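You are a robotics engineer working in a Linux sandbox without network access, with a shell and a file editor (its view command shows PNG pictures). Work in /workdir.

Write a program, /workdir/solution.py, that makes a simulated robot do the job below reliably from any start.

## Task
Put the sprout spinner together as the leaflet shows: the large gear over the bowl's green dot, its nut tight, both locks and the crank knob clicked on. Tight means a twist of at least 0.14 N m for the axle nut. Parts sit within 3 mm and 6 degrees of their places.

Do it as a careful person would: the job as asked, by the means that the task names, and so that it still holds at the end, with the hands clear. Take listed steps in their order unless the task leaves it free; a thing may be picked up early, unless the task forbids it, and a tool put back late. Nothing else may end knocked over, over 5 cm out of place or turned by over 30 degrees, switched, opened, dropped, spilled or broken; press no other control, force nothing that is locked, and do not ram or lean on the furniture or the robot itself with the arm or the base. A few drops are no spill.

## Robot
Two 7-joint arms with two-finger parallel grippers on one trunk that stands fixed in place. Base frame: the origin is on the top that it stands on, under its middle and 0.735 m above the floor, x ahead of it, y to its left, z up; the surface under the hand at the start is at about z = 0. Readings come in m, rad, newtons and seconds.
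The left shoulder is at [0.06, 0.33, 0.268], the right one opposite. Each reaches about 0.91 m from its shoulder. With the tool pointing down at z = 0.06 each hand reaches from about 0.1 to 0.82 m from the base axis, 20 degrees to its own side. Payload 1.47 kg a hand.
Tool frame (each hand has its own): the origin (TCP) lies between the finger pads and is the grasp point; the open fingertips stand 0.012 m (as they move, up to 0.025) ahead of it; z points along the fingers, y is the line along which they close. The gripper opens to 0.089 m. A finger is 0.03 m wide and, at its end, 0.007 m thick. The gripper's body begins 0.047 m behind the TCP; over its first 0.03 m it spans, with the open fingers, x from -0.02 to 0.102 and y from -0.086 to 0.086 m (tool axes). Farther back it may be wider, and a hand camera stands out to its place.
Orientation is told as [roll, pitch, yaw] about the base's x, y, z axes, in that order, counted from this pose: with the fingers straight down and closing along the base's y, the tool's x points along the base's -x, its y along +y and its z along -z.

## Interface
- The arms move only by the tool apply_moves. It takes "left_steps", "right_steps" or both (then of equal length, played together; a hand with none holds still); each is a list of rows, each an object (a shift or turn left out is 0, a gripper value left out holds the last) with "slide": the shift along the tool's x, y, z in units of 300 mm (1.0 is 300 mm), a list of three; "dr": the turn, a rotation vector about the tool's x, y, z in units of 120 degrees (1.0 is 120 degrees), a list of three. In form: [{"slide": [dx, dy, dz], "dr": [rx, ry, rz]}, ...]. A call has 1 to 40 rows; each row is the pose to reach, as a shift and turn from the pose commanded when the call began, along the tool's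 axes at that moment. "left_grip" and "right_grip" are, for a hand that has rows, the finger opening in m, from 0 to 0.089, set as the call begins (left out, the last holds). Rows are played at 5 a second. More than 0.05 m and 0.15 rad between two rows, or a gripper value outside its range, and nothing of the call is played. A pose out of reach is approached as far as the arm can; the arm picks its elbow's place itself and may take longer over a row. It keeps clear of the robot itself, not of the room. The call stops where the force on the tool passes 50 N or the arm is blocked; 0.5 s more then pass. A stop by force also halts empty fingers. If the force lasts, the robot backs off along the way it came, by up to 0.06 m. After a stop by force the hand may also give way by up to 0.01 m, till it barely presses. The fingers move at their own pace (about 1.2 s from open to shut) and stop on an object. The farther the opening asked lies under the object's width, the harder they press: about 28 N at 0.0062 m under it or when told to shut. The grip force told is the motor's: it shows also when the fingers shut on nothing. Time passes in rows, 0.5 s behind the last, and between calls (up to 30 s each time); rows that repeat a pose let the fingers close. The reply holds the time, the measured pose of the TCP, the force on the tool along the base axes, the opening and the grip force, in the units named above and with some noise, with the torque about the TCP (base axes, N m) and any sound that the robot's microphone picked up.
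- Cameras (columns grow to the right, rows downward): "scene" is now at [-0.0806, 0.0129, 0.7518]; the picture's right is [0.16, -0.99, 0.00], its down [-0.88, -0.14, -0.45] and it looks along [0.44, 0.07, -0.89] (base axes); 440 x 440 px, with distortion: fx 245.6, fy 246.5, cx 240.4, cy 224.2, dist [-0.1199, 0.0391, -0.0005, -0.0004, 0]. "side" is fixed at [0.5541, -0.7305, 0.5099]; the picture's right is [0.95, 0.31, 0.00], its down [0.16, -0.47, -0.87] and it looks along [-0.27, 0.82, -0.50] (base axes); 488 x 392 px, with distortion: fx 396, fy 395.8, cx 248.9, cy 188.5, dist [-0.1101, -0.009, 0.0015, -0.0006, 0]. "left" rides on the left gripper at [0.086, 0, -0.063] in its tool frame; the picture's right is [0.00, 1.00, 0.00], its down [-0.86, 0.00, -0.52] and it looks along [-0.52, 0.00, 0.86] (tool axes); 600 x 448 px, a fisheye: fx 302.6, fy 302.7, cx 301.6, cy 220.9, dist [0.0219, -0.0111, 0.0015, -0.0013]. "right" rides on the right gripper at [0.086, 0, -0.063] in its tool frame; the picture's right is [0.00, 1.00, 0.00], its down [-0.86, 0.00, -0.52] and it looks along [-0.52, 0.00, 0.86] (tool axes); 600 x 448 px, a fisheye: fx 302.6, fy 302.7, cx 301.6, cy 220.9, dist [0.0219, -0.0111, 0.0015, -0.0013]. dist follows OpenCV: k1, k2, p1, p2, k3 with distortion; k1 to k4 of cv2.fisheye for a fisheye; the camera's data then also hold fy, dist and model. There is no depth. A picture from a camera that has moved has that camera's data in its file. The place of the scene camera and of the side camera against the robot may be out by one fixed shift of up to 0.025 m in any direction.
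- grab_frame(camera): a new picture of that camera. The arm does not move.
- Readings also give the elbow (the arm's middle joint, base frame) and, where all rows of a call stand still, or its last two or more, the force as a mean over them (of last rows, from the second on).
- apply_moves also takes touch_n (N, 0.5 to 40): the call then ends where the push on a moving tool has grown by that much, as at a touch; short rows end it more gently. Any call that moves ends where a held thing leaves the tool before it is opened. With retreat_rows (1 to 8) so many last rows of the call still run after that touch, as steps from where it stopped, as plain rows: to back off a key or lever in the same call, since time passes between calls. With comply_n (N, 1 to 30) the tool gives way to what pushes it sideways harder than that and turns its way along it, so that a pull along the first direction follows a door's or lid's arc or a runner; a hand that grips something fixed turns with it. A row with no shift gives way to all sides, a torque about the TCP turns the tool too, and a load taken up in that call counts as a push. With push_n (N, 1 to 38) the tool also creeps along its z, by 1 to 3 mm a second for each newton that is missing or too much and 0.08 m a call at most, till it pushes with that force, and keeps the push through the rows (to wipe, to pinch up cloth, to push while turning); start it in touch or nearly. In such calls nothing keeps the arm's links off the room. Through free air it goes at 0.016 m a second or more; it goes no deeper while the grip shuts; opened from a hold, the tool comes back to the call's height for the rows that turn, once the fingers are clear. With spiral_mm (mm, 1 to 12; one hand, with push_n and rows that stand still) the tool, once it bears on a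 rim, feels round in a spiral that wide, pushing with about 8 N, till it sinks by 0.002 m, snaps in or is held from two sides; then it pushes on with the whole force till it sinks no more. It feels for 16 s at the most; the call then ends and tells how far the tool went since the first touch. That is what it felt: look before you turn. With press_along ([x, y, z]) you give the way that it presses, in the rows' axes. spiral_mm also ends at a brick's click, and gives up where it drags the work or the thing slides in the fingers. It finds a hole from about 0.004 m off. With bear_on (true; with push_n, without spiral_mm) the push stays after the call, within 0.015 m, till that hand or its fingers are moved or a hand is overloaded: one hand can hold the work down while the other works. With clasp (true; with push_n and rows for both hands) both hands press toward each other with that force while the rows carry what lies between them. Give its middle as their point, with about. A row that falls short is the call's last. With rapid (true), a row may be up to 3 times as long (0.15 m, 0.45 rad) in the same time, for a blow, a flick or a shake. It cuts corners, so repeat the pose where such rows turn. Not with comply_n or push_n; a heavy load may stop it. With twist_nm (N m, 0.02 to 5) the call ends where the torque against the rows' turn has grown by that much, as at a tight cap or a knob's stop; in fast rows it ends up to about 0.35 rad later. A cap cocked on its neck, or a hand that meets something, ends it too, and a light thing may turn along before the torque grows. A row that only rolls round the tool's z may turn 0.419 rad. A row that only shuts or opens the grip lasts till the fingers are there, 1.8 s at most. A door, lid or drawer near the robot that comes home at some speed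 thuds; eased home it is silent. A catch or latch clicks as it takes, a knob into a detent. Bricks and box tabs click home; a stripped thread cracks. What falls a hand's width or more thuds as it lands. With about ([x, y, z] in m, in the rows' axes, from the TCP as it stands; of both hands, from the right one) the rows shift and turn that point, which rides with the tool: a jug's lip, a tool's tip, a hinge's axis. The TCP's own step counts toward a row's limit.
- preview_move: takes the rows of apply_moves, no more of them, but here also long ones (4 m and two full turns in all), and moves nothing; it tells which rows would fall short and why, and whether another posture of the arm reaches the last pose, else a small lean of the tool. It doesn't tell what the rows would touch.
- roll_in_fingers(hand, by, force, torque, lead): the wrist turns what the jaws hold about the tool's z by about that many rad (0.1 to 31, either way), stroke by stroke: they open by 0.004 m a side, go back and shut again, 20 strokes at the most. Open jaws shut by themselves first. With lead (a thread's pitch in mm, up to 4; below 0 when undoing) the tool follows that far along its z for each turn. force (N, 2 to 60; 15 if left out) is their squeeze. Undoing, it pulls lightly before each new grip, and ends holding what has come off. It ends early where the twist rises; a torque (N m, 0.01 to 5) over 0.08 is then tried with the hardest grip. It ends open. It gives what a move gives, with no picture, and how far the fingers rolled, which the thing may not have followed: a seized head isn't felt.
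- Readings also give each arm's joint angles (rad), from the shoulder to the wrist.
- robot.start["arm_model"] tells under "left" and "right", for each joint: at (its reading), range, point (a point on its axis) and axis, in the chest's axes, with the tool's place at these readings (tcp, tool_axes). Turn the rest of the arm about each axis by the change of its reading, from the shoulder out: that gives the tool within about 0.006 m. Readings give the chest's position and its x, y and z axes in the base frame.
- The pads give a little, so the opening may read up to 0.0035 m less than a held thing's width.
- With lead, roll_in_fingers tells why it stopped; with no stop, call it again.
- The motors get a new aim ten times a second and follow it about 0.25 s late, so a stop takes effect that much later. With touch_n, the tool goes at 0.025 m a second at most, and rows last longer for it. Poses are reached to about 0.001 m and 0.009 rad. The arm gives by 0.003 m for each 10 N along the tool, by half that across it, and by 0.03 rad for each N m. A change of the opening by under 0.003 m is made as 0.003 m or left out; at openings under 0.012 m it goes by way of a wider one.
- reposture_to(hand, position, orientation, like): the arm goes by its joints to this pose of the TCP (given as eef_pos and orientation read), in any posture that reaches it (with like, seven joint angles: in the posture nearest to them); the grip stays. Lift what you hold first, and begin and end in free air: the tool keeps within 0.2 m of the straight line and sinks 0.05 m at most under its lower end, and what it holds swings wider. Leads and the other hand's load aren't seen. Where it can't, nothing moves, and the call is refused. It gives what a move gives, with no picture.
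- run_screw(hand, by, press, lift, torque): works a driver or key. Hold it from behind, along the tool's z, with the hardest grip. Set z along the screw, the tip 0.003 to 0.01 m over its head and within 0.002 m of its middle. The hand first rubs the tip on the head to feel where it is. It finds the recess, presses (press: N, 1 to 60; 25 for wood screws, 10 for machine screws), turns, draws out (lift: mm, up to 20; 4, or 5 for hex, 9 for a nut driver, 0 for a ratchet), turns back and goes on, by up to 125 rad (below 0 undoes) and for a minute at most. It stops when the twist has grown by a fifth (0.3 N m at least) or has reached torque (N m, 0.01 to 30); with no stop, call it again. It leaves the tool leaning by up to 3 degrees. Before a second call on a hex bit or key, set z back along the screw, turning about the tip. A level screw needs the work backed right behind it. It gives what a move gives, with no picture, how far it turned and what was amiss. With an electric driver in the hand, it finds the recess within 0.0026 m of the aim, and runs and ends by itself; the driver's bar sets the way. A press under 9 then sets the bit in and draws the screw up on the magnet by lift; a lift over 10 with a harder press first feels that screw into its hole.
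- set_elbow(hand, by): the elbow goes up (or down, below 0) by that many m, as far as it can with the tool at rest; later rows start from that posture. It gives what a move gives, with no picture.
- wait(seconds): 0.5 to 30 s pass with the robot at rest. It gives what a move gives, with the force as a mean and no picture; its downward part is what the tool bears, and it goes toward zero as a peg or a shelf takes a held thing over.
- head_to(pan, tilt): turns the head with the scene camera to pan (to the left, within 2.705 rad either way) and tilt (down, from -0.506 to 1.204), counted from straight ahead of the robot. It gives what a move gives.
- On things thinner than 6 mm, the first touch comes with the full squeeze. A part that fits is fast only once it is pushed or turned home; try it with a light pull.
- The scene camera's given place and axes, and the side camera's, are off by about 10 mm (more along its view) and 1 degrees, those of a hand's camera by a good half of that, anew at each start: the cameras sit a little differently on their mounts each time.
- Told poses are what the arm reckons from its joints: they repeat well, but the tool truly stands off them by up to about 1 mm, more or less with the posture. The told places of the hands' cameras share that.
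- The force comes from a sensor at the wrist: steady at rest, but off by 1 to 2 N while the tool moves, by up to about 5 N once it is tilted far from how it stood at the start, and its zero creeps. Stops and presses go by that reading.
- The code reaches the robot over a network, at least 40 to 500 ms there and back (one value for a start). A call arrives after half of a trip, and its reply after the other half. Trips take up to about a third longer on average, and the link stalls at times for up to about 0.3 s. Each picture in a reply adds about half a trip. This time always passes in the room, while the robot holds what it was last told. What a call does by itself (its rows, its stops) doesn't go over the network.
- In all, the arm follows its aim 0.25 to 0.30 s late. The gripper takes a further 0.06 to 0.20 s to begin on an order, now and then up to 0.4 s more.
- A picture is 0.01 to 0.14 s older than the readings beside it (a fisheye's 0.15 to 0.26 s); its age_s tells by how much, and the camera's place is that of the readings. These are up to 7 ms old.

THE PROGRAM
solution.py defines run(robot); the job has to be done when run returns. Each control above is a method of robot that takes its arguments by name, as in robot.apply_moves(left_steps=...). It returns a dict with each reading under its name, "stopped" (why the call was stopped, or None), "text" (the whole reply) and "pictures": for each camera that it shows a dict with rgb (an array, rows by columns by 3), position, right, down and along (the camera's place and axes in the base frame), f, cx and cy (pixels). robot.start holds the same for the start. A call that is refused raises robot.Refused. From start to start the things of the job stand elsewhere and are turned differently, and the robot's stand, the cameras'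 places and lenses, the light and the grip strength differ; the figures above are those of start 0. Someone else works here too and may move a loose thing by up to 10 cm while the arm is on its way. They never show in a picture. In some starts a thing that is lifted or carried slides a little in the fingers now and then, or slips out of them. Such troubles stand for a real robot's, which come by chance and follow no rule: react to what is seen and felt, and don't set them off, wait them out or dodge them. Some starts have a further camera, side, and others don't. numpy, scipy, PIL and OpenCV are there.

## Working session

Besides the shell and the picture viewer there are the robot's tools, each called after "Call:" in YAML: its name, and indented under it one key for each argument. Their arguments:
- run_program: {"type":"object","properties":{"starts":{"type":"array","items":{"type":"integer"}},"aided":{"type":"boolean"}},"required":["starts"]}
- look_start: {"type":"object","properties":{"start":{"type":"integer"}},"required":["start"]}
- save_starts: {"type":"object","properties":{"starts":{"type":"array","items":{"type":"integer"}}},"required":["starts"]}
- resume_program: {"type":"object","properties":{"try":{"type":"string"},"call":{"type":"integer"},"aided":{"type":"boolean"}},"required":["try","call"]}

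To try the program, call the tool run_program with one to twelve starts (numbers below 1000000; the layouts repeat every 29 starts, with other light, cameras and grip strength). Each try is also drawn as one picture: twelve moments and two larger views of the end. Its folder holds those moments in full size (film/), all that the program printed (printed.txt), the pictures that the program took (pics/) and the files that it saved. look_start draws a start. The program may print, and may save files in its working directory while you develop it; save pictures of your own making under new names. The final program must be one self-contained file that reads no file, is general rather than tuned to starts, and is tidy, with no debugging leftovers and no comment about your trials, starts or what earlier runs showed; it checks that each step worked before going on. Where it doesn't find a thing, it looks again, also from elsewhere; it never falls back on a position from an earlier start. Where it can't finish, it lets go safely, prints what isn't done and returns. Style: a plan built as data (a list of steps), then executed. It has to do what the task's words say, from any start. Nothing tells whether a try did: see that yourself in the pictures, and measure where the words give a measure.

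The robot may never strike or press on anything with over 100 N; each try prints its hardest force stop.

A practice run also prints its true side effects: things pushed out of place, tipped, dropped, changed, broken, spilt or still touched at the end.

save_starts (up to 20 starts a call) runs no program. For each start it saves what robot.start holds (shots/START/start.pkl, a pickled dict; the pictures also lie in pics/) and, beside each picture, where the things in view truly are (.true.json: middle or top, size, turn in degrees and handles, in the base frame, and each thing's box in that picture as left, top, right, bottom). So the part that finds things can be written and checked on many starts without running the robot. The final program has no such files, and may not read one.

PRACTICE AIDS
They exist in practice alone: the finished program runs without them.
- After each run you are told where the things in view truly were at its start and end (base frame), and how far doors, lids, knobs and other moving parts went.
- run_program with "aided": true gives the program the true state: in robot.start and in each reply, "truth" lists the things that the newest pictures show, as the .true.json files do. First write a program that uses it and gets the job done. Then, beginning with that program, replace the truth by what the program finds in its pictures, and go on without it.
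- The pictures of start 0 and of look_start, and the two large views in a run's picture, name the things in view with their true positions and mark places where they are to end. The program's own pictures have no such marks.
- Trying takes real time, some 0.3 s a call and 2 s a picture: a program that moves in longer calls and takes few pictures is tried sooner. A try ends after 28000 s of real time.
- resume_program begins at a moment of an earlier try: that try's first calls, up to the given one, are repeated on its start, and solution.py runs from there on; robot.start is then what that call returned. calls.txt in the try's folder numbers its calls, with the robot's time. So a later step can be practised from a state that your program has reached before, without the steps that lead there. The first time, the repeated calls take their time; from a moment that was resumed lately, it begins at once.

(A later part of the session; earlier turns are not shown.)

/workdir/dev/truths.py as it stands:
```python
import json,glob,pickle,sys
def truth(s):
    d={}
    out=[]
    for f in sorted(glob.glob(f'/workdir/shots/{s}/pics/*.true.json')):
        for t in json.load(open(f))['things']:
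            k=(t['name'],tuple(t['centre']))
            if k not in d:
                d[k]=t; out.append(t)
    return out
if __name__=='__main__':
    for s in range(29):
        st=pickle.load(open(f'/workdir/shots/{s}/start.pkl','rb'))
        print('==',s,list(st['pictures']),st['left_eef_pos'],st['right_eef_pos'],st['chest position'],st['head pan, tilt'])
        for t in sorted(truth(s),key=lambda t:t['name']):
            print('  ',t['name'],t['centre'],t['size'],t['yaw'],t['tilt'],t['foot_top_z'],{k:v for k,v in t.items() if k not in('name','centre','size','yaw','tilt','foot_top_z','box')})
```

```bash
cd /workdir; cat > dev/t2.py <<'E'
import sys; sys.path.insert(0,'dev')
from truths import *
import collections
by=collections.defaultdict(list)
for s in range(29):
    st=pickle.load(open(f'/workdir/shots/{s}/start.pkl','rb'))
    print(s,list(st['pictures']),[(c,p['rgb'].shape[:2],p['f'],p['model']) for c,p in st['pictures'].items()], st['pictures']['scene']['position'])
    for t in truth(s):
        by[t['name']].append((s,t))
for n,l in by.items():
    print(n,len(l))
    if 'board' in n or 'leaflet' in n: continue
    print('   ','; '.join(f"{s}:({t['centre'][0]:.2f},{t['centre'][1]:.2f},{t['centre'][2]:.3f}) t{t.get('tilt')}" if 'size' in t else f"{s}:{t}" for s,t in l))
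E
python3 dev/t2.py
```

```text
0 ['scene', 'right', 'left', 'side'] [('scene', (440, 440), 245.6, 'radial'), ('right', (448, 600), 302.6, 'fisheye'), ('left', (448, 600), 302.6, 'fisheye'), ('side', (392, 488), 396.0, 'radial')] [-0.0806  0.0129  0.7518]
1 ['scene', 'right', 'left', 'side'] [('scene', (440, 440), 200.0, 'radial'), ('right', (448, 600), 302.6, 'fisheye'), ('left', (448, 600), 302.6, 'fisheye'), ('side', (392, 488), 487.9, 'radial')] [-0.0717 -0.0155  0.7595]
2 ['scene', 'right', 'left', 'side'] [('scene', (440, 440), 246.0, 'radial'), ('right', (448, 600), 302.6, 'fisheye'), ('left', (448, 600), 302.6, 'fisheye'), ('side', (392, 488), 487.9, 'radial')] [-0.0901  0.0088  0.7448]
3 ['scene', 'right', 'left', 'side'] [('scene', (440, 440), 228.9, 'radial'), ('right', (448, 600), 302.6, 'fisheye'), ('left', (448, 600), 302.6, 'fisheye'), ('side', (392, 488), 468.2, 'radial')] [-0.0665 -0.0217  0.7657]
4 ['scene', 'right', 'left', 'side'] [('scene', (440, 440), 240.3, 'radial'), ('right', (448, 600), 302.6, 'fisheye'), ('left', (448, 600), 302.6, 'fisheye'), ('side', (392, 488), 487.9, 'radial')] [-0.0809 -0.024   0.7535]
5 ['scene', 'right', 'left', 'side'] [('scene', (440, 440), 245.3, 'radial'), ('right', (448, 600), 302.6, 'fisheye'), ('left', (448, 600), 302.6, 'fisheye'), ('side', (392, 488), 425.8, 'radial')] [-0.0928 -0.0212  0.7448]
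6 ['scene', 'right', 'left', 'side'] [('scene', (440, 440), 212.0, 'radial'), ('right', (448, 600), 302.6, 'fisheye'), ('left', (448, 600), 302.6, 'fisheye'), ('side', (392, 488), 412.8, 'radial')] [-0.0768 -0.0016  0.754 ]
7 ['scene', 'right', 'left', 'side'] [('scene', (440, 440), 259.8, 'radial'), ('right', (448, 600), 302.6, 'fisheye'), ('left', (448, 600), 302.6, 'fisheye'), ('side', (392, 488), 430.7, 'radial')] [-0.0787 -0.0265  0.7558]
8 ['scene', 'right', 'left', 'side'] [('scene', (440, 440), 236.6, 'radial'), ('right', (448, 600), 302.6, 'fisheye'), ('left', (448, 600), 302.6, 'fisheye'), ('side', (392, 488), 487.9, 'radial')] [-0.0774 -0.0294  0.7577]
9 ['scene', 'right', 'left', 'side'] [('scene', (440, 440), 225.0, 'radial'), ('right', (448, 600), 302.6, 'fisheye'), ('left', (448, 600), 302.6, 'fisheye'), ('side', (392, 488), 446.3, 'radial')] [-0.0717 -0.0258  0.7616]
10 ['scene', 'right', 'left', 'side'] [('scene', (440, 440), 241.8, 'radial'), ('right', (448, 600), 302.6, 'fisheye'), ('left', (448, 600), 302.6, 'fisheye'), ('side', (392, 488), 487.9, 'radial')] [-0.0783 -0.0155  0.7539]
11 ['scene', 'right', 'left', 'side'] [('scene', (440, 440), 269.9, 'radial'), ('right', (448, 600), 302.6, 'fisheye'), ('left', (448, 600), 302.6, 'fisheye'), ('side', (392, 488), 397.6, 'radial')] [-0.0777  0.0189  0.7549]
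12 ['scene', 'right', 'left', 'side'] [('scene', (440, 440), 274.5, 'radial'), ('right', (448, 600), 302.6, 'fisheye'), ('left', (448, 600), 302.6, 'fisheye'), ('side', (392, 488), 487.9, 'radial')] [-0.0851  0.0425  0.7563]
13 ['scene', 'right', 'left', 'side'] [('scene', (440, 440), 267.7, 'radial'), ('right', (448, 600), 302.6, 'fisheye'), ('left', (448, 600), 302.6, 'fisheye'), ('side', (392, 488), 413.8, 'radial')] [-0.0827 -0.0179  0.7509]
14 ['scene', 'right', 'left', 'side'] [('scene', (440, 440), 198.4, 'radial'), ('right', (448, 600), 302.6, 'fisheye'), ('left', (448, 600), 302.6, 'fisheye'), ('side', (392, 488), 476.0, 'radial')] [-0.081  -0.0352  0.7567]
15 ['scene', 'right', 'left', 'side'] [('scene', (440, 440), 243.8, 'radial'), ('right', (448, 600), 302.6, 'fisheye'), ('left', (448, 600), 302.6, 'fisheye'), ('side', (392, 488), 444.3, 'radial')] [-0.0858 -0.016   0.7484]
16 ['scene', 'right', 'left', 'side'] [('scene', (440, 440), 261.9, 'radial'), ('right', (448, 600), 302.6, 'fisheye'), ('left', (448, 600), 302.6, 'fisheye'), ('side', (392, 488), 395.5, 'radial')] [-0.0785  0.001   0.7526]
17 ['scene', 'right', 'left', 'side'] [('scene', (440, 440), 220.4, 'radial'), ('right', (448, 600), 302.6, 'fisheye'), ('left', (448, 600), 302.6, 'fisheye'), ('side', (392, 488), 422.4, 'radial')] [-0.077  -0.0181  0.7554]
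18 ['scene', 'right', 'left', 'side'] [('scene', (440, 440), 243.0, 'radial'), ('right', (448, 600), 302.6, 'fisheye'), ('left', (448, 600), 302.6, 'fisheye'), ('side', (392, 488), 397.6, 'radial')] [-0.0795 -0.0154  0.7529]
19 ['scene', 'right', 'left', 'side'] [('scene', (440, 440), 228.9, 'radial'), ('right', (448, 600), 302.6, 'fisheye'), ('left', (448, 600), 302.6, 'fisheye'), ('side', (392, 488), 487.9, 'radial')] [-0.0829  0.035   0.7552]
20 ['scene', 'right', 'left', 'side'] [('scene', (440, 440), 270.4, 'radial'), ('right', (448, 600), 302.6, 'fisheye'), ('left', (448, 600), 302.6, 'fisheye'), ('side', (392, 488), 484.2, 'radial')] [-0.0679 -0.0236  0.7648]
21 ['scene', 'right', 'left', 'side'] [('scene', (440, 440), 262.8, 'radial'), ('right', (448, 600), 302.6, 'fisheye'), ('left', (448, 600), 302.6, 'fisheye'), ('side', (392, 488), 413.7, 'radial')] [-0.0874 -0.0186  0.7478]
22 ['scene', 'right', 'left', 'side'] [('scene', (440, 440), 245.0, 'radial'), ('right', (448, 600), 302.6, 'fisheye'), ('left', (448, 600), 302.6, 'fisheye'), ('side', (392, 488), 457.1, 'radial')] [-0.0804 -0.0261  0.7544]
23 ['scene', 'right', 'left', 'side'] [('scene', (440, 440), 257.9, 'radial'), ('right', (448, 600), 302.6, 'fisheye'), ('left', (448, 600), 302.6, 'fisheye'), ('side', (392, 488), 428.4, 'radial')] [-0.0874 -0.0218  0.7483]
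24 ['scene', 'right', 'left', 'side'] [('scene', (440, 440), 258.2, 'radial'), ('right', (448, 600), 302.6, 'fisheye'), ('left', (448, 600), 302.6, 'fisheye'), ('side', (392, 488), 410.3, 'radial')] [-0.0788  0.0077  0.7527]
25 ['scene', 'right', 'left', 'side'] [('scene', (440, 440), 237.5, 'radial'), ('right', (448, 600), 302.6, 'fisheye'), ('left', (448, 600), 302.6, 'fisheye'), ('side', (392, 488), 465.9, 'radial')] [-0.0841  0.0397  0.756 ]
26 ['scene', 'right', 'left', 'side'] [('scene', (440, 440), 234.8, 'radial'), ('right', (448, 600), 302.6, 'fisheye'), ('left', (448, 600), 302.6, 'fisheye'), ('side', (392, 488), 487.9, 'radial')] [-0.0747  0.0144  0.7566]
27 ['scene', 'right', 'left', 'side'] [('scene', (440, 440), 264.6, 'radial'), ('right', (448, 600), 302.6, 'fisheye'), ('left', (448, 600), 302.6, 'fisheye'), ('side', (392, 488), 405.6, 'radial')] [-0.083  -0.0122  0.7499]
28 ['scene', 'right', 'left', 'side'] [('scene', (440, 440), 276.8, 'radial'), ('right', (448, 600), 302.6, 'fisheye'), ('left', (448, 600), 302.6, 'fisheye'), ('side', (392, 488), 407.1, 'radial')] [-0.086   0.0201  0.7491]
spinner bowl 29
    0:(0.29,0.07,0.052) t0; 1:(0.29,-0.13,0.052) t0; 2:(0.31,0.09,0.052) t0; 3:(0.35,-0.21,0.052) t0; 4:(0.29,-0.21,0.052) t0; 5:(0.34,-0.17,0.052) t0; 6:(0.34,-0.02,0.052) t0; 7:(0.35,-0.10,0.052) t0; 8:(0.32,-0.21,0.052) t0; 9:(0.29,-0.23,0.052) t0; 10:(0.29,-0.09,0.052) t0; 11:(0.35,0.08,0.052) t0; 12:(0.29,0.31,0.052) t0; 13:(0.33,-0.11,0.052) t0; 14:(0.28,-0.20,0.052) t0; 15:(0.28,-0.09,0.052) t0; 16:(0.33,0.01,0.052) t0; 17:(0.33,-0.20,0.052) t0; 18:(0.31,-0.09,0.052) t0; 19:(0.34,0.30,0.052) t0; 20:(0.32,-0.16,0.052) t0; 21:(0.34,-0.11,0.052) t0; 22:(0.32,-0.21,0.052) t0; 23:(0.32,-0.20,0.052) t0; 24:(0.27,-0.03,0.052) t0; 25:(0.32,0.29,0.052) t0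; 26:(0.29,0.11,0.052) t0; 27:(0.34,-0.08,0.052) t0; 28:(0.31,0.09,0.052) t0
spinner basket 29
    0:(0.29,0.35,0.040) t0; 1:(0.22,0.10,0.040) t0; 2:(0.24,0.35,0.040) t0; 3:(0.20,0.08,0.040) t0; 4:(0.22,0.03,0.040) t0; 5:(0.45,0.20,0.040) t0; 6:(0.19,0.22,0.040) t0; 7:(0.16,0.16,0.037) t7; 8:(0.26,0.01,0.040) t0; 9:(0.30,0.00,0.040) t0; 10:(0.23,0.17,0.040) t0; 11:(0.21,0.47,0.040) t0; 12:(0.19,0.53,0.040) t0; 13:(0.15,0.14,0.036) t6; 14:(0.25,0.04,0.040) t0; 15:(0.17,0.15,0.039) t9; 16:(0.19,0.23,0.040) t0; 17:(0.23,0.09,0.040) t0; 18:(0.19,0.14,0.040) t0; 19:(0.16,0.53,0.039) t9; 20:(0.22,0.06,0.040) t0; 21:(0.20,0.15,0.040) t0; 22:(0.17,0.00,0.040) t0; 23:(0.15,0.17,0.039) t10; 24:(0.18,0.20,0.040) t0; 25:(0.19,0.53,0.040) t0; 26:(0.23,0.30,0.040) t0; 27:(0.16,0.14,0.038) t8; 28:(0.17,0.47,0.037) t8
drive disc 29
    0:(0.44,0.53,0.033) t0; 1:(0.46,0.29,0.033) t0; 2:(0.43,0.50,0.033) t0; 3:(0.38,0.29,0.032) t9; 4:(0.21,0.23,0.030) t7; 5:(0.20,0.23,0.033) t0; 6:(0.45,0.34,0.033) t0; 7:(0.45,0.23,0.033) t0; 8:(0.39,0.19,0.033) t0; 9:(0.46,0.20,0.033) t0; 10:(0.49,0.21,0.031) t8; 11:(0.50,0.50,0.032) t9; 12:(0.44,0.72,0.033) t0; 13:(0.48,0.22,0.033) t0; 14:(0.46,0.16,0.033) t0; 15:(0.39,0.31,0.033) t0; 16:(0.26,0.41,0.033) t0; 17:(0.33,0.29,0.030) t7; 18:(0.37,0.29,0.033) t0; 19:(0.36,0.73,0.032) t9; 20:(0.43,0.24,0.033) t0; 21:(0.46,0.23,0.033) t0; 22:(0.44,0.21,0.033) t0; 23:(0.36,0.21,0.033) t0; 24:(0.21,0.45,0.031) t8; 25:(0.31,0.75,0.030) t7; 26:(0.38,0.52,0.032) t9; 27:(0.46,0.28,0.033) t0; 28:(0.40,0.53,0.032) t9
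spinner lid 29
    0:(0.39,-0.19,0.024) t0; 1:(0.49,-0.43,0.024) t6; 2:(0.38,-0.17,0.024) t0; 3:(0.43,-0.57,0.024) t0; 4:(0.42,-0.59,0.024) t0; 5:(0.40,-0.50,0.024) t0; 6:(0.44,-0.35,0.024) t0; 7:(0.45,-0.43,0.024) t0; 8:(0.44,-0.59,0.024) t0; 9:(0.40,-0.50,0.024) t0; 10:(0.40,-0.39,0.024) t0; 11:(0.38,-0.17,0.024) t0; 12:(0.40,0.00,0.024) t0; 13:(0.37,-0.34,0.024) t0; 14:(0.41,-0.61,0.024) t0; 15:(0.37,-0.36,0.024) t0; 16:(0.36,-0.28,0.024) t0; 17:(0.44,-0.58,0.024) t0; 18:(0.42,-0.47,0.024) t0; 19:(0.40,-0.08,0.024) t0; 20:(0.41,-0.55,0.024) t0; 21:(0.40,-0.40,0.024) t0; 22:(0.49,-0.55,0.024) t0; 23:(0.40,-0.54,0.024) t0; 24:(0.38,-0.31,0.024) t0; 25:(0.37,0.03,0.024) t0; 26:(0.41,-0.25,0.024) t0; 27:(0.38,-0.40,0.024) t0; 28:(0.39,-0.21,0.024) t0
small gear 29
    0:(0.30,0.23,0.010) t0; 1:(0.34,0.05,0.010) t0; 2:(0.46,0.19,0.010) t0; 3:(0.15,0.21,0.017) t44; 4:(0.44,-0.01,0.020) t0; 5:(0.44,0.02,0.020) t0; 6:(0.23,0.46,0.010) t0; 7:(0.37,0.06,0.015) t29; 8:(0.27,0.18,0.020) t0; 9:(0.16,0.03,0.010) t0; 10:(0.18,0.35,0.010) t0; 11:(0.47,0.26,0.015) t25; 12:(0.18,0.67,0.020) t0; 13:(0.31,0.03,0.010) t0; 14:(0.41,-0.05,0.020) t0; 15:(0.43,0.05,0.020) t0; 16:(0.19,0.08,0.010) t0; 17:(0.47,-0.08,0.010) t0; 18:(0.42,0.16,0.020) t0; 19:(0.47,0.65,0.020) t0; 20:(0.18,-0.11,0.010) t0; 21:(0.38,0.09,0.020) t0; 22:(0.35,0.04,0.020) t0; 23:(0.35,0.04,0.020) t0; 24:(0.41,0.37,0.020) t0; 25:(0.35,0.51,0.020) t0; 26:(0.21,0.56,0.010) t0; 27:(0.38,0.06,0.015) t25; 28:(0.28,0.23,0.015) t25
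large gear 29
    0:(0.20,-0.14,0.021) t0; 1:(0.24,-0.30,0.021) t0; 2:(0.16,-0.15,0.016) t9; 3:(0.20,-0.40,0.019) t14; 4:(0.14,-0.46,0.016) t8; 5:(0.16,-0.43,0.016) t9; 6:(0.24,-0.23,0.021) t0; 7:(0.15,-0.56,0.018) t11; 8:(0.11,-0.47,0.016) t8; 9:(0.18,-0.40,0.018) t12; 10:(0.16,-0.48,0.017) t10; 11:(0.14,-0.11,0.016) t8; 12:(0.45,0.15,0.011) t0; 13:(0.33,-0.58,0.016) t9; 14:(0.13,-0.57,0.016) t9; 15:(0.16,-0.43,0.017) t10; 16:(0.13,-0.20,0.018) t11; 17:(0.24,-0.52,0.021) t0; 18:(0.20,-0.30,0.021) t0; 19:(0.13,0.07,0.016) t9; 20:(0.20,-0.51,0.021) t0; 21:(0.16,-0.44,0.016) t9; 22:(0.26,-0.57,0.021) t0; 23:(0.17,-0.39,0.019) t13; 24:(0.21,-0.25,0.021) t0; 25:(0.15,0.14,0.018) t12; 26:(0.41,-0.10,0.021) t0; 27:(0.19,-0.37,0.020) t15; 28:(0.22,-0.14,0.021) t0
lid lock 58
    0:(0.17,0.46,0.010) t0; 0:(0.21,-0.28,0.020) t0; 1:(0.35,0.30,0.020) t0; 1:(0.30,-0.59,0.010) t0; 2:(0.17,0.20,0.010) t0; 2:(0.17,-0.26,0.010) t0; 3:(0.48,0.13,0.010) t0; 3:(0.28,-0.71,0.010) t0; 4:(0.37,0.03,0.020) t0; 4:(0.21,-0.59,0.020) t0; 5:(0.16,-0.01,0.010) t0; 5:(0.25,-0.70,0.010) t0; 6:(0.18,0.12,0.010) t0; 6:(0.15,-0.21,0.009) t90; 7:(0.22,0.26,0.020) t0; 7:(0.22,-0.41,0.020) t0; 8:(0.24,0.26,0.010) t0; 8:(0.34,-0.43,0.020) t0; 9:(0.22,0.25,0.010) t0; 9:(0.32,-0.64,0.020) t0; 10:(0.28,0.37,0.010) t0; 10:(0.22,-0.25,0.010) t0; 11:(0.20,0.23,0.010) t0; 11:(0.20,-0.27,0.020) t0; 12:(0.32,0.55,0.020) t0; 12:(0.23,-0.17,0.009) t87; 13:(0.22,0.32,0.020) t0; 13:(0.17,-0.24,0.010) t0; 14:(0.30,0.21,0.020) t0; 14:(0.21,-0.39,0.020) t0; 15:(0.34,0.10,0.020) t0; 15:(0.23,-0.56,0.020) t0; 16:(0.40,0.17,0.009) t87; 16:(0.19,-0.35,0.020) t0; 17:(0.21,-0.08,0.010) t0; 17:(0.18,-0.40,0.010) t0; 18:(0.14,0.25,0.010) t0; 18:(0.43,-0.22,0.010) t0; 19:(0.42,0.43,0.009) t87; 19:(0.25,-0.21,0.010) t0; 20:(0.45,0.12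,0.020) t0; 20:(0.15,-0.58,0.009) t90; 21:(0.30,0.31,0.020) t0; 21:(0.20,-0.58,0.010) t0; 22:(0.28,0.26,0.012) t134; 22:(0.34,-0.35,0.010) t0; 23:(0.43,-0.10,0.010) t0; 23:(0.15,-0.61,0.009) t90; 24:(0.48,0.23,0.009) t90; 24:(0.30,-0.45,0.020) t0; 25:(0.43,0.49,0.020) t0; 25:(0.31,-0.14,0.010) t0; 26:(0.42,0.30,0.020) t0; 26:(0.24,-0.06,0.010) t0; 27:(0.35,0.25,0.020) t0; 27:(0.39,-0.25,0.010) t0; 28:(0.50,0.41,0.010) t0; 28:(0.22,-0.29,0.020) t0
axle nut 29
    0:(0.33,-0.38,0.013) t0; 1:(0.22,-0.38,0.023) t0; 2:(0.39,-0.40,0.013) t180; 3:(0.19,-0.30,0.013) t0; 4:(0.46,-0.33,0.013) t0; 5:(0.44,-0.32,0.013) t0; 6:(0.32,-0.51,0.013) t0; 7:(0.41,-0.26,0.013) t0; 8:(0.17,-0.53,0.023) t0; 9:(0.16,-0.50,0.013) t0; 10:(0.16,-0.26,0.013) t0; 11:(0.38,-0.38,0.013) t0; 12:(0.16,0.09,0.013) t0; 13:(0.22,-0.28,0.023) t0; 14:(0.38,-0.35,0.013) t0; 15:(0.36,-0.56,0.023) t0; 16:(0.36,-0.49,0.013) t180; 17:(0.17,-0.46,0.013) t0; 18:(0.23,-0.51,0.023) t0; 19:(0.24,0.04,0.023) t0; 20:(0.22,-0.64,0.013) t0; 21:(0.25,-0.47,0.023) t0; 22:(0.17,-0.50,0.013) t0; 23:(0.45,-0.27,0.013) t0; 24:(0.26,-0.44,0.023) t0; 25:(0.24,-0.08,0.023) t0; 26:(0.26,-0.40,0.013) t0; 27:(0.21,-0.47,0.023) t0; 28:(0.20,-0.33,0.023) t0
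black crank knob 29
    0:(0.21,-0.24,0.020) t90; 1:(0.28,-0.41,0.020) t90; 2:(0.46,-0.01,0.010) t90; 3:(0.19,-0.56,0.019) t90; 4:(0.34,-0.41,0.019) t90; 5:(0.32,-0.35,0.010) t90; 6:(0.15,-0.39,0.013) t104; 7:(0.16,-0.24,0.010) t90; 8:(0.29,-0.46,0.019) t90; 9:(0.23,-0.63,0.019) t90; 10:(0.42,-0.19,0.010) t90; 11:(0.12,-0.17,0.010) t90; 12:(0.35,-0.14,0.019) t90; 13:(0.44,-0.46,0.019) t90; 14:(0.13,-0.50,0.010) t90; 15:(0.18,-0.24,0.010) t90; 16:(0.23,-0.43,0.020) t90; 17:(0.32,-0.37,0.014) t104; 18:(0.21,-0.58,0.010) t90; 19:(0.20,-0.11,0.020) t90; 20:(0.26,-0.29,0.010) t90; 21:(0.23,-0.27,0.010) t90; 22:(0.22,-0.68,0.020) t90; 23:(0.20,-0.50,0.019) t90; 24:(0.26,-0.34,0.020) t90; 25:(0.34,-0.10,0.019) t90; 26:(0.31,-0.13,0.020) t90; 27:(0.17,-0.27,0.010) t90; 28:(0.38,-0.05,0.010) t90
spinner parts board 55
sprout spinner leaflet 29
napkin 2
    17:{'name': 'napkin', 'centre': [0.282, -0.794, 0.022], 'corners': [[0.171, -0.768, 0.001], [0.195, -0.843, 0.003], [0.389, -0.796, 0.006], [0.367, -0.739, 0.001]], 'top_z': 0.057, 'own_corners': [[0.389, -0.796, 0.006], [0.292, -0.758, 0.001], [0.171, -0.768, 0.001], [0.261, -0.852, 0.001]], 'lies_open': 0.16}; 23:{'name': 'napkin', 'centre': [0.282, -0.794, 0.022], 'corners': [[0.171, -0.768, 0.001], [0.195, -0.843, 0.003], [0.389, -0.796, 0.006], [0.367, -0.739, 0.001]], 'top_z': 0.057, 'own_corners': [[0.389, -0.796, 0.006], [0.292, -0.758, 0.001], [0.171, -0.768, 0.001], [0.261, -0.852, 0.001]], 'lies_open': 0.16}
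```

```bash
cd /workdir; cat > dev/mont.py <<'E'
import cv2,numpy as np,sys
def mont(files,cols,scale=1,out='/workdir/view/m.png',labels=None):
    ims=[cv2.imread(f) if isinstance(f,str) else f for f in files]
    ims=[cv2.resize(i,None,fx=scale,fy=scale,interpolation=cv2.INTER_CUBIC if scale>1 else cv2.INTER_AREA) for i in ims]
    h=max(i.shape[0] for i in ims); w=max(i.shape[1] for i in ims)
    rows=(len(ims)+cols-1)//cols
    M=np.zeros((rows*h,cols*w,3),np.uint8)
    for k,i in enumerate(ims):
        i=i.copy()
        if labels: cv2.putText(i,str(labels[k]),(3,14),0,0.5,(0,255,255),1,cv2.LINE_AA)
        M[k//cols*h:k//cols*h+i.shape[0],k%cols*w:k%cols*w+i.shape[1]]=i
    cv2.imwrite(out,M)
if __name__=='__main__':
    import os
    mont(sys.argv[4:],int(sys.argv[1]),float(sys.argv[2]),sys.argv[3],labels=['/'.join(f.split('/')[-3:]) for f in sys.argv[4:]])
E
python3 dev/mont.py 4 1 view/scenes.png shots/{1,2,3,4,5,6,7,8,12,17,19,25}/pics/000_scene.png; python3 dev/mont.py 2 1.5 view/s0.png shots/0/pics/000_{scene,right,left,side}.png
```

```text
(no output)
```

View /workdir/view/scenes.png

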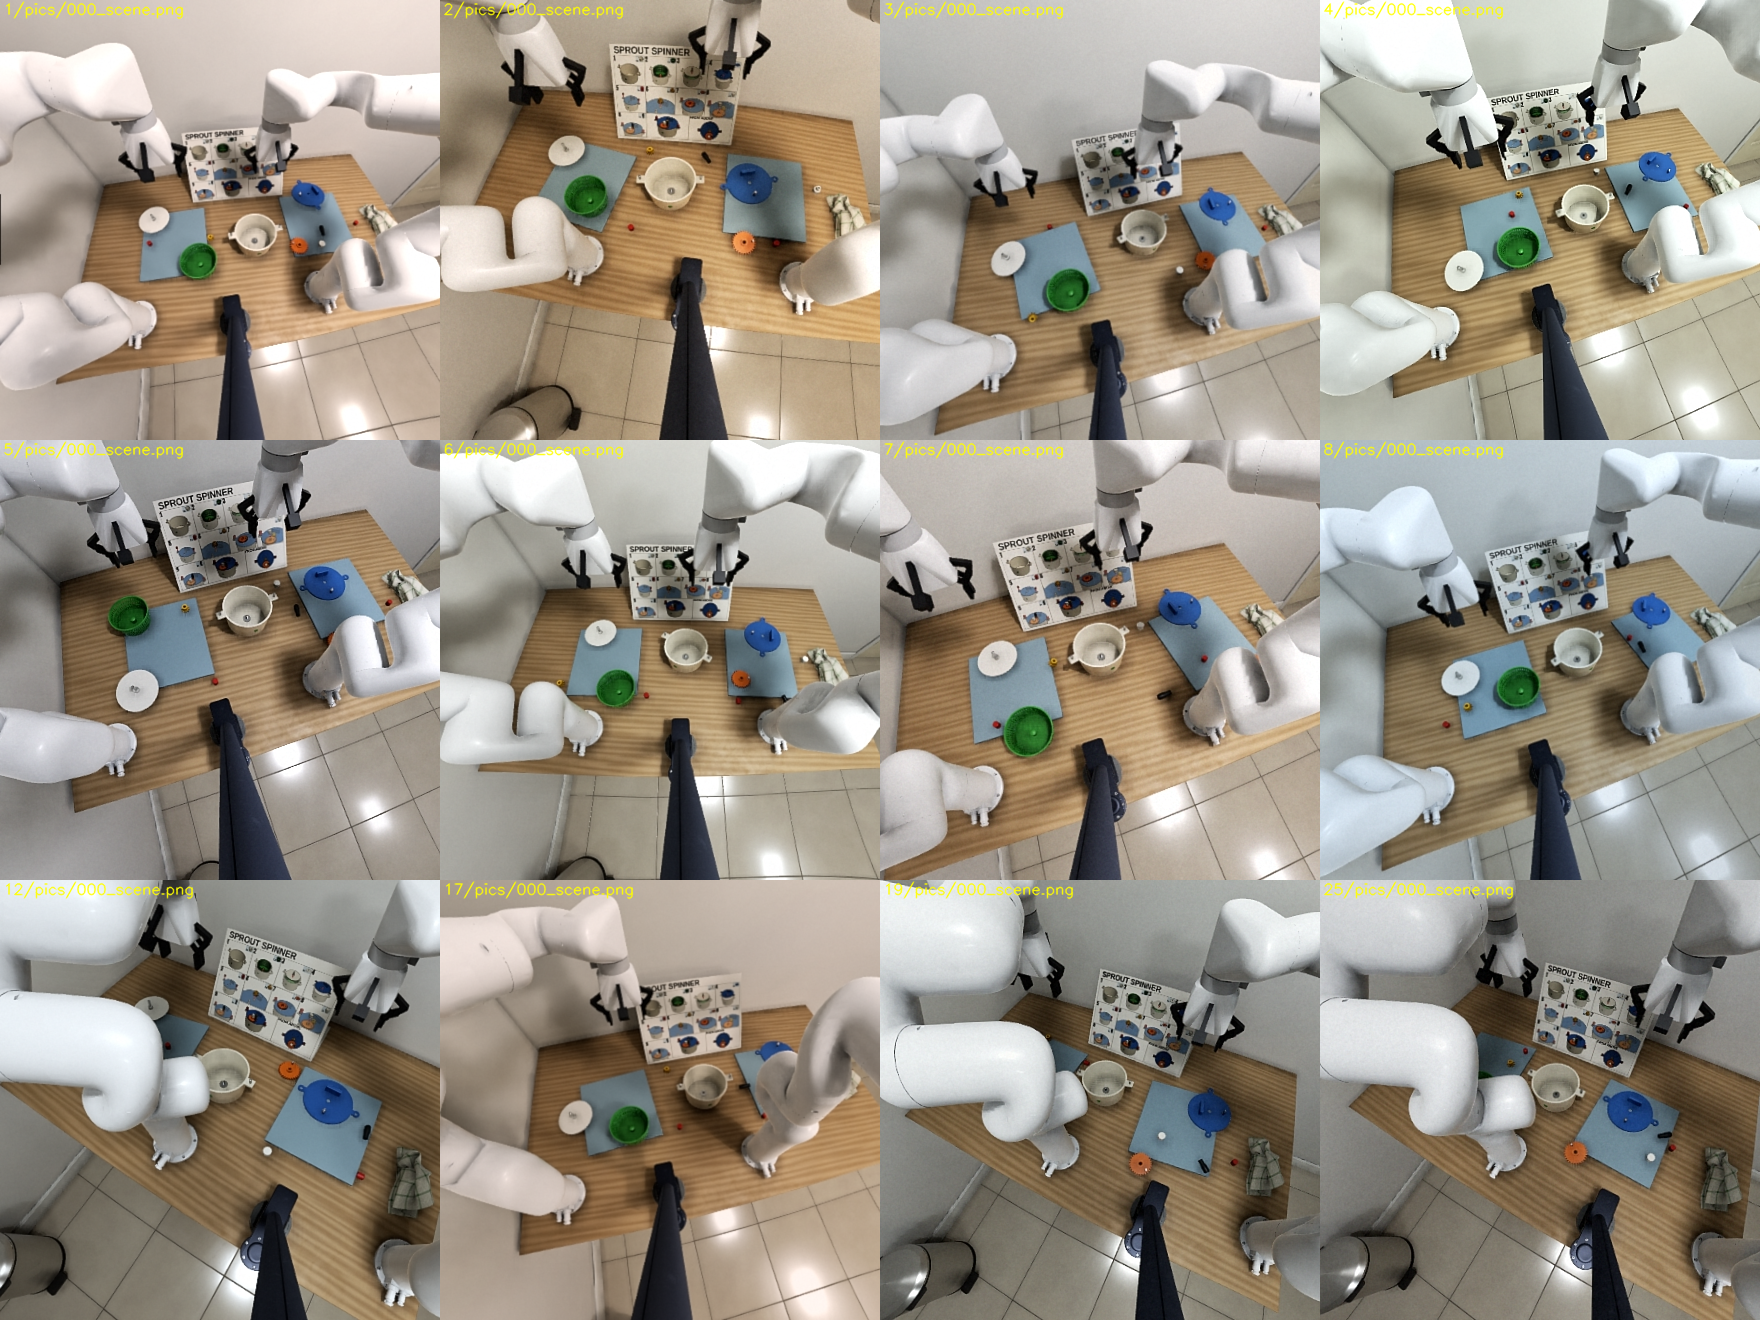

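View /workdir/view/s0.png

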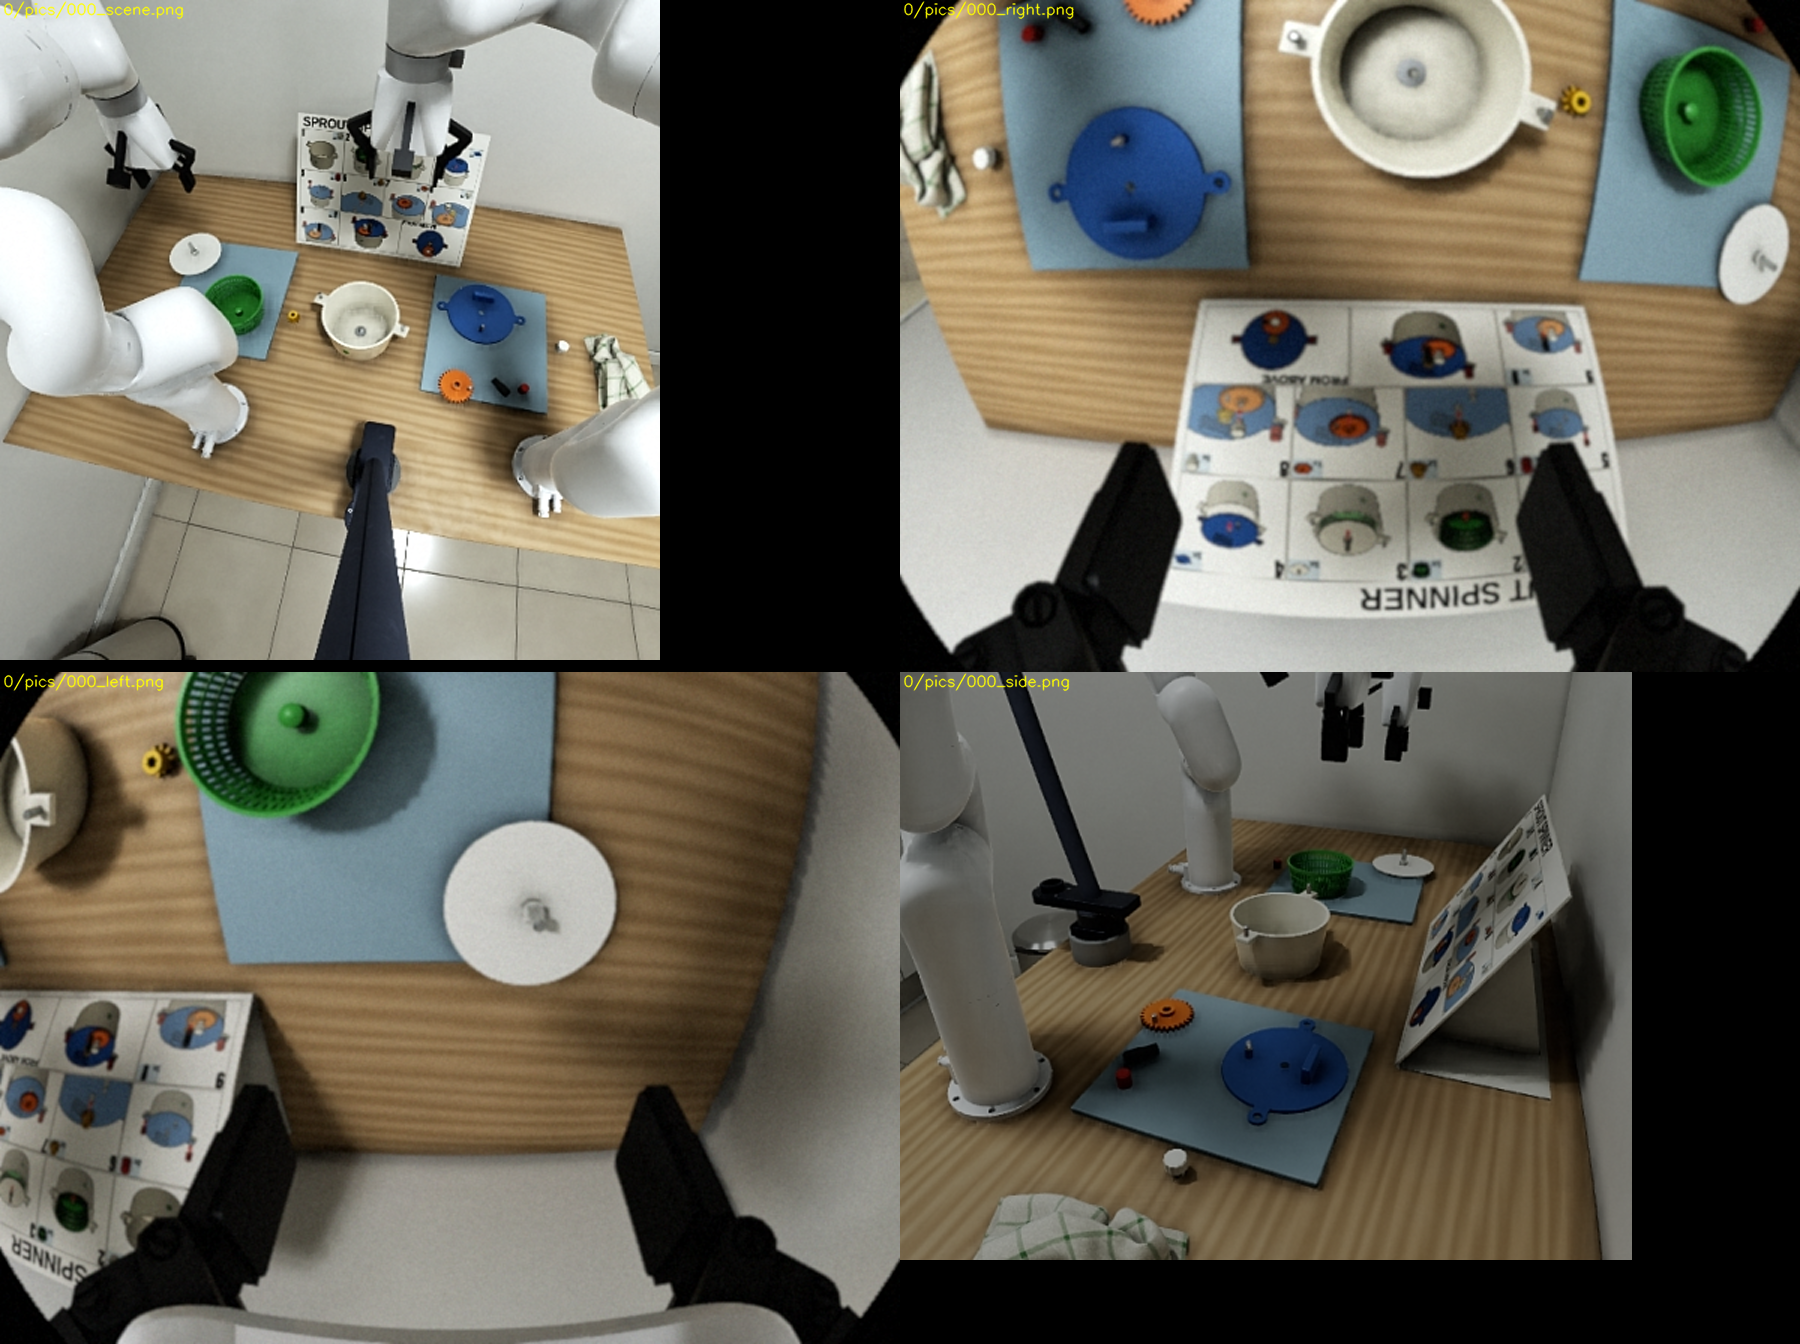

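```bash
cd /workdir; cat > dev/xlib.py <<'E'
import math, json, pickle
import numpy as np, cv2
from scipy.spatial.transform import Rotation as Rot
R0 = np.diag([-1.0, 1.0, -1.0])
CAM_P = np.array([0.086, 0, -0.063])
CAM_R = np.array([[0, 1, 0], [-0.8557, 0, -0.5176], [-0.5176, 0, 0.8557]]).T
def unit(v):
    v = np.asarray(v, float); return v / np.linalg.norm(v)
def rpy(r, p, y): return Rot.from_euler('xyz', [r, p, y]).as_matrix() @ R0
def down(yaw): return rpy(0, 0, yaw)
def rot(axis, a): return Rot.from_rotvec(unit(axis) * a).as_matrix()
class X:
    def __init__(s, robot):
        s.r = robot; s.last = robot.start; s.n = 0; s.log = []
    def pose(s, h):
        return np.array(s.last[h + '_eef_pos']), rpy(*s.last[h + '_orientation'])
    def call(s, name, **k):
        r = getattr(s.r, name)(**k)
        if name != 'preview_move' and 'left_eef_pos' in r: s.last = r
        return r
    def rows(s, h, p, R, step=0.045, turn=0.14):
        p0, Ra = s.pose(h)
        d = Ra.T @ (np.asarray(p) - p0); w = Rot.from_matrix(Ra.T @ R).as_rotvec()
        n = max(1, math.ceil(np.linalg.norm(d) / step), math.ceil(np.linalg.norm(w) / turn))
        return [{'slide': list(d * (i + 1) / n / 0.3), 'dr': list(w * (i + 1) / n / math.radians(120))} for i in range(n)]
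    def go(s, h, p, R=None, grip=None, step=0.045, turn=0.14, hold=1, show=True, **k):
        if R is None: R = s.pose(h)[1]
        rows = s.rows(h, p, R, step, turn); rows += [rows[-1]] * hold
        while len(rows) > 40:
            s.call('apply_moves', **{h + '_steps': rows[:30]})
            rows = s.rows(h, p, R, step, turn); rows += [rows[-1]] * hold
        if grip is not None: k[h + '_grip'] = grip
        r = s.call('apply_moves', **{h + '_steps': rows}, **k)
        if show: s.show(h, r, p)
        return r
    def show(s, h, r, p=None):
        print(f"t={r['time']:.1f} {h} pos {r[h+'_eef_pos']} ori {r[h+'_orientation']} F {r[h+'_contact_force']} M {r[h+'_moment']} gap {r[h+'_finger_gap']} gf {r[h+'_grasp_force']} q {r[h+'_joint angles']} stop={r['stopped']}", '' if p is None else 'err %s' % np.round((np.array(r[h+'_eef_pos']) - p) * 1000, 1))
        extra = [l for l in r['text'].split('\n') if l.split(':')[0] not in KEYS]
        if extra: print('    TEXT', extra)
    def grip(s, h, g):
        r = s.call('apply_moves', **{h + '_steps': [{}], h + '_grip': g}); s.show(h, r); return r
    def snap(s, cam, name):
        r = s.call('grab_frame', camera=cam)
        pic = r['pictures'][cam]
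        pickle.dump({'pic': pic, 'truth': r.get('truth'), 'read': {k: v for k, v in s.last.items() if k not in ('pictures', 'arm_model')}}, open(f'{name}.pkl', 'wb'))
        return pic
    def look(s, h, target, dist, R, name):
        cam = np.asarray(target) - dist * (R @ CAM_R[:, 2])
        s.go(h, cam - R @ CAM_P, R)
        return s.snap(h, name)
KEYS = {'time', 'chest position', 'chest axes', 'head pan, tilt'} | {h + k for h in ('left_', 'right_') for k in ('eef_pos', 'orientation', 'contact_force', 'moment', 'finger_gap', 'grasp_force', 'joint angles', 'elbow')}
def things(r):
    d = {}
    for t in r['truth'] if isinstance(r['truth'], list) else r['truth']['things']:
        d.setdefault(t['name'], []).append(t)
    return d
E
cat > dev/e1.py <<'E'
def run(robot):
    x = X(robot)
    print(type(robot.start['truth']), str(robot.start['truth'])[:600])
    print([m for m in dir(robot) if not m.startswith('_')])
    R = rpy(0, -0.4, 0)
    x.go('right', [0.33, 0.02, 0.36], R)
    c = np.array([0.612, 0.069, 0.14]); up = unit([0.57, 0, 0.82])
    x.look('right', c, 0.26, R, 'leaf_all')
    for i, u in enumerate([0.08, 0.0, -0.07]):
        for j, v in enumerate([0.13, 0.0, -0.13] if i % 2 == 0 else [-0.13, 0, 0.13]):
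            x.look('right', c + up * (u - 0.02) + np.array([0, v, 0]), 0.165, R, f'leaf_{i}_{j}')
    x.go('right', [0.35, -0.1, 0.3], down(0))
    r = x.call('grab_frame', camera='scene'); print(r.keys()); print(r['text'])
E
cat dev/xlib.py dev/e1.py > solution.py
```

```text
(no output)
```

Call:
run_program:
  starts: [0]
  aided: true

```text
start 0: the program ran to its end; ended at 23 s after 23 calls; force stops 0; side effects: none; picture: runs/003_start0/film.png
truly, at the start (base frame, m): spinner bowl middle [0.293, 0.073, 0.052], turned -105.0 degrees; spinner basket middle [0.29, 0.355, 0.04], turned 76.0 degrees; drive disc middle [0.438, 0.525, 0.033], turned -84.0 degrees; spinner lid middle [0.385, -0.193, 0.024], turned -92.0 degrees; small gear middle [0.304, 0.23, 0.01], turned 129.0 degrees; large gear middle [0.198, -0.144, 0.021], turned -102.0 degrees; lid lock middle [0.165, 0.459, 0.01], turned -115.0 degrees; lid lock middle [0.212, -0.284, 0.02], turned 116.0 degrees; axle nut middle [0.326, -0.377, 0.013], turned -43.0 degrees; black crank knob middle [0.208, -0.236, 0.02], turned -7.0 degrees; spinner parts board middle [0.34, 0.4, 0.005], turned -90.0 degrees; sprout spinner leaflet middle [0.615, 0.069, 0.133], turned -91.0 degrees; spinner parts board middle [0.325, -0.211, 0.005], turned -92.0 degrees
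truly, at the end (base frame, m): spinner bowl middle [0.293, 0.073, 0.052], turned -105.0 degrees; spinner basket middle [0.29, 0.355, 0.04], turned 76.0 degrees; drive disc middle [0.438, 0.525, 0.033], turned -84.0 degrees; spinner lid middle [0.385, -0.193, 0.024], turned -92.0 degrees; small gear middle [0.304, 0.23, 0.01], turned 129.0 degrees; large gear middle [0.198, -0.144, 0.021], turned -102.0 degrees; lid lock middle [0.165, 0.459, 0.01], turned -115.0 degrees; lid lock middle [0.212, -0.284, 0.02], turned 116.0 degrees; axle nut middle [0.326, -0.377, 0.013], turned -43.0 degrees; black crank knob middle [0.208, -0.236, 0.02], turned -7.0 degrees; spinner parts board middle [0.34, 0.4, 0.005], turned -90.0 degrees; spinner parts board middle [0.325, -0.211, 0.005], turned -92.0 degrees; sprout spinner leaflet middle [0.615, 0.069, 0.133], turned -91.0 degrees
 0.991, -2.258] stop=None err [ 0.2 -0.3  0.1]
    TEXT ["right joints allow a turn about the tool's z of: [5.934, -0.873]"]
t=9.6 right pos [0.6158, -0.0611, 0.2624] ori [0.0, -0.399, -0.005] F [0.0, 0.2, 0.3] M [-0.03, 0.03, -0.02] gap 0.0888 gf 0.1 q [0.332, 0.237, 0.192, 1.772, -0.332, 0.81, -2.435] stop=None err [-0.5 -0.1  0.9]
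    TEXT ["right joints allow a turn about the tool's z of: [6.283, -0.698]"]
t=11.2 right pos [0.5708, -0.0609, 0.1952] ori [-0.002, -0.4, 0.002] F [-0.2, -0.3, 0.2] M [0.04, -0.01, 0.01] gap 0.0888 gf 0.0 q [0.351, 0.185, 0.19, 2.033, -0.412, 0.618, -2.311] stop=None err [ 0.1  0.1 -0.6]
    TEXT ["right joints allow a turn about the tool's z of: [6.283, -0.698]"]
t=13.1 right pos [0.5708, 0.0691, 0.1966] ori [-0.002, -0.4, 0.002] F [-0.1, -0.3, 0.1] M [0.04, 0.0, 0.01] gap 0.0888 gf 0.0 q [0.571, 0.436, 0.192, 1.663, -0.489, 0.805, -2.112] stop=None err [0.1 0.1 0.8]
    TEXT ["right joints allow a turn about the tool's z of: [5.934, -1.047]"]
t=15.0 right pos [0.5712, 0.1995, 0.196] ori [-0.002, -0.4, 0.002] F [0.0, 0.0, 0.4] M [-0.01, 0.02, -0.01] gap 0.0888 gf 0.1 q [0.777, 0.826, 0.201, 1.033, -0.52, 1.087, -2.051] stop=None err [0.5 0.5 0.2]
    TEXT ["right joints allow a turn about the tool's z of: [5.585, -1.047]"]
t=16.5 right pos [0.5304, 0.1987, 0.1382] ori [0.007, -0.4, -0.009] F [0.1, -0.2, -0.1] M [0.03, 0.02, 0.0] gap 0.0888 gf 0.0 q [0.796, 0.752, 0.188, 1.314, -0.572, 0.908, -1.897] stop=None err [-0.3 -0.3 -0.2]
    TEXT ["right joints allow a turn about the tool's z of: [5.585, -1.222]"]
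t=18.4 right pos [0.5305, 0.0688, 0.1386] ori [-0.003, -0.403, 0.004] F [0.5, -0.4, 0.2] M [0.05, 0.08, 0.02] gap 0.0888 gf 0.0 q [0.599, 0.422, 0.188, 1.85, -0.595, 0.663, -1.948] stop=None err [-0.2 -0.2  0.2]
    TEXT ["right joints allow a turn about the tool's z of: [5.934, -1.222]"]
t=20.1 right pos [0.5316, -0.0609, 0.1384] ori [0.002, -0.396, -0.002] F [0.0, 0.2, 0.2] M [-0.03, 0.02, -0.02] gap 0.0888 gf 0.1 q [0.387, 0.183, 0.166, 2.206, -0.536, 0.464, -2.149] stop=None err [0.9 0.1 0. ]
    TEXT ["right joints allow a turn about the tool's z of: [6.283, -0.873]"]
t=22.5 right pos [0.3496, -0.0994, 0.3001] ori [0.0, -0.001, 0.0] F [-0.3, 0.0, 0.0] M [-0.01, -0.04, 0.0] gap 0.0888 gf 0.1 q [0.485, -0.375, 0.159, 2.201, 0.058, 1.311, -2.525] stop=None err [-0.4  0.6  0.1]
    TEXT ["right joints allow a turn about the tool's z of: [6.283, -0.524]"]
dict_keys(['stopped', 'text', 'taken', 'truth', 'pictures'])
taken
```

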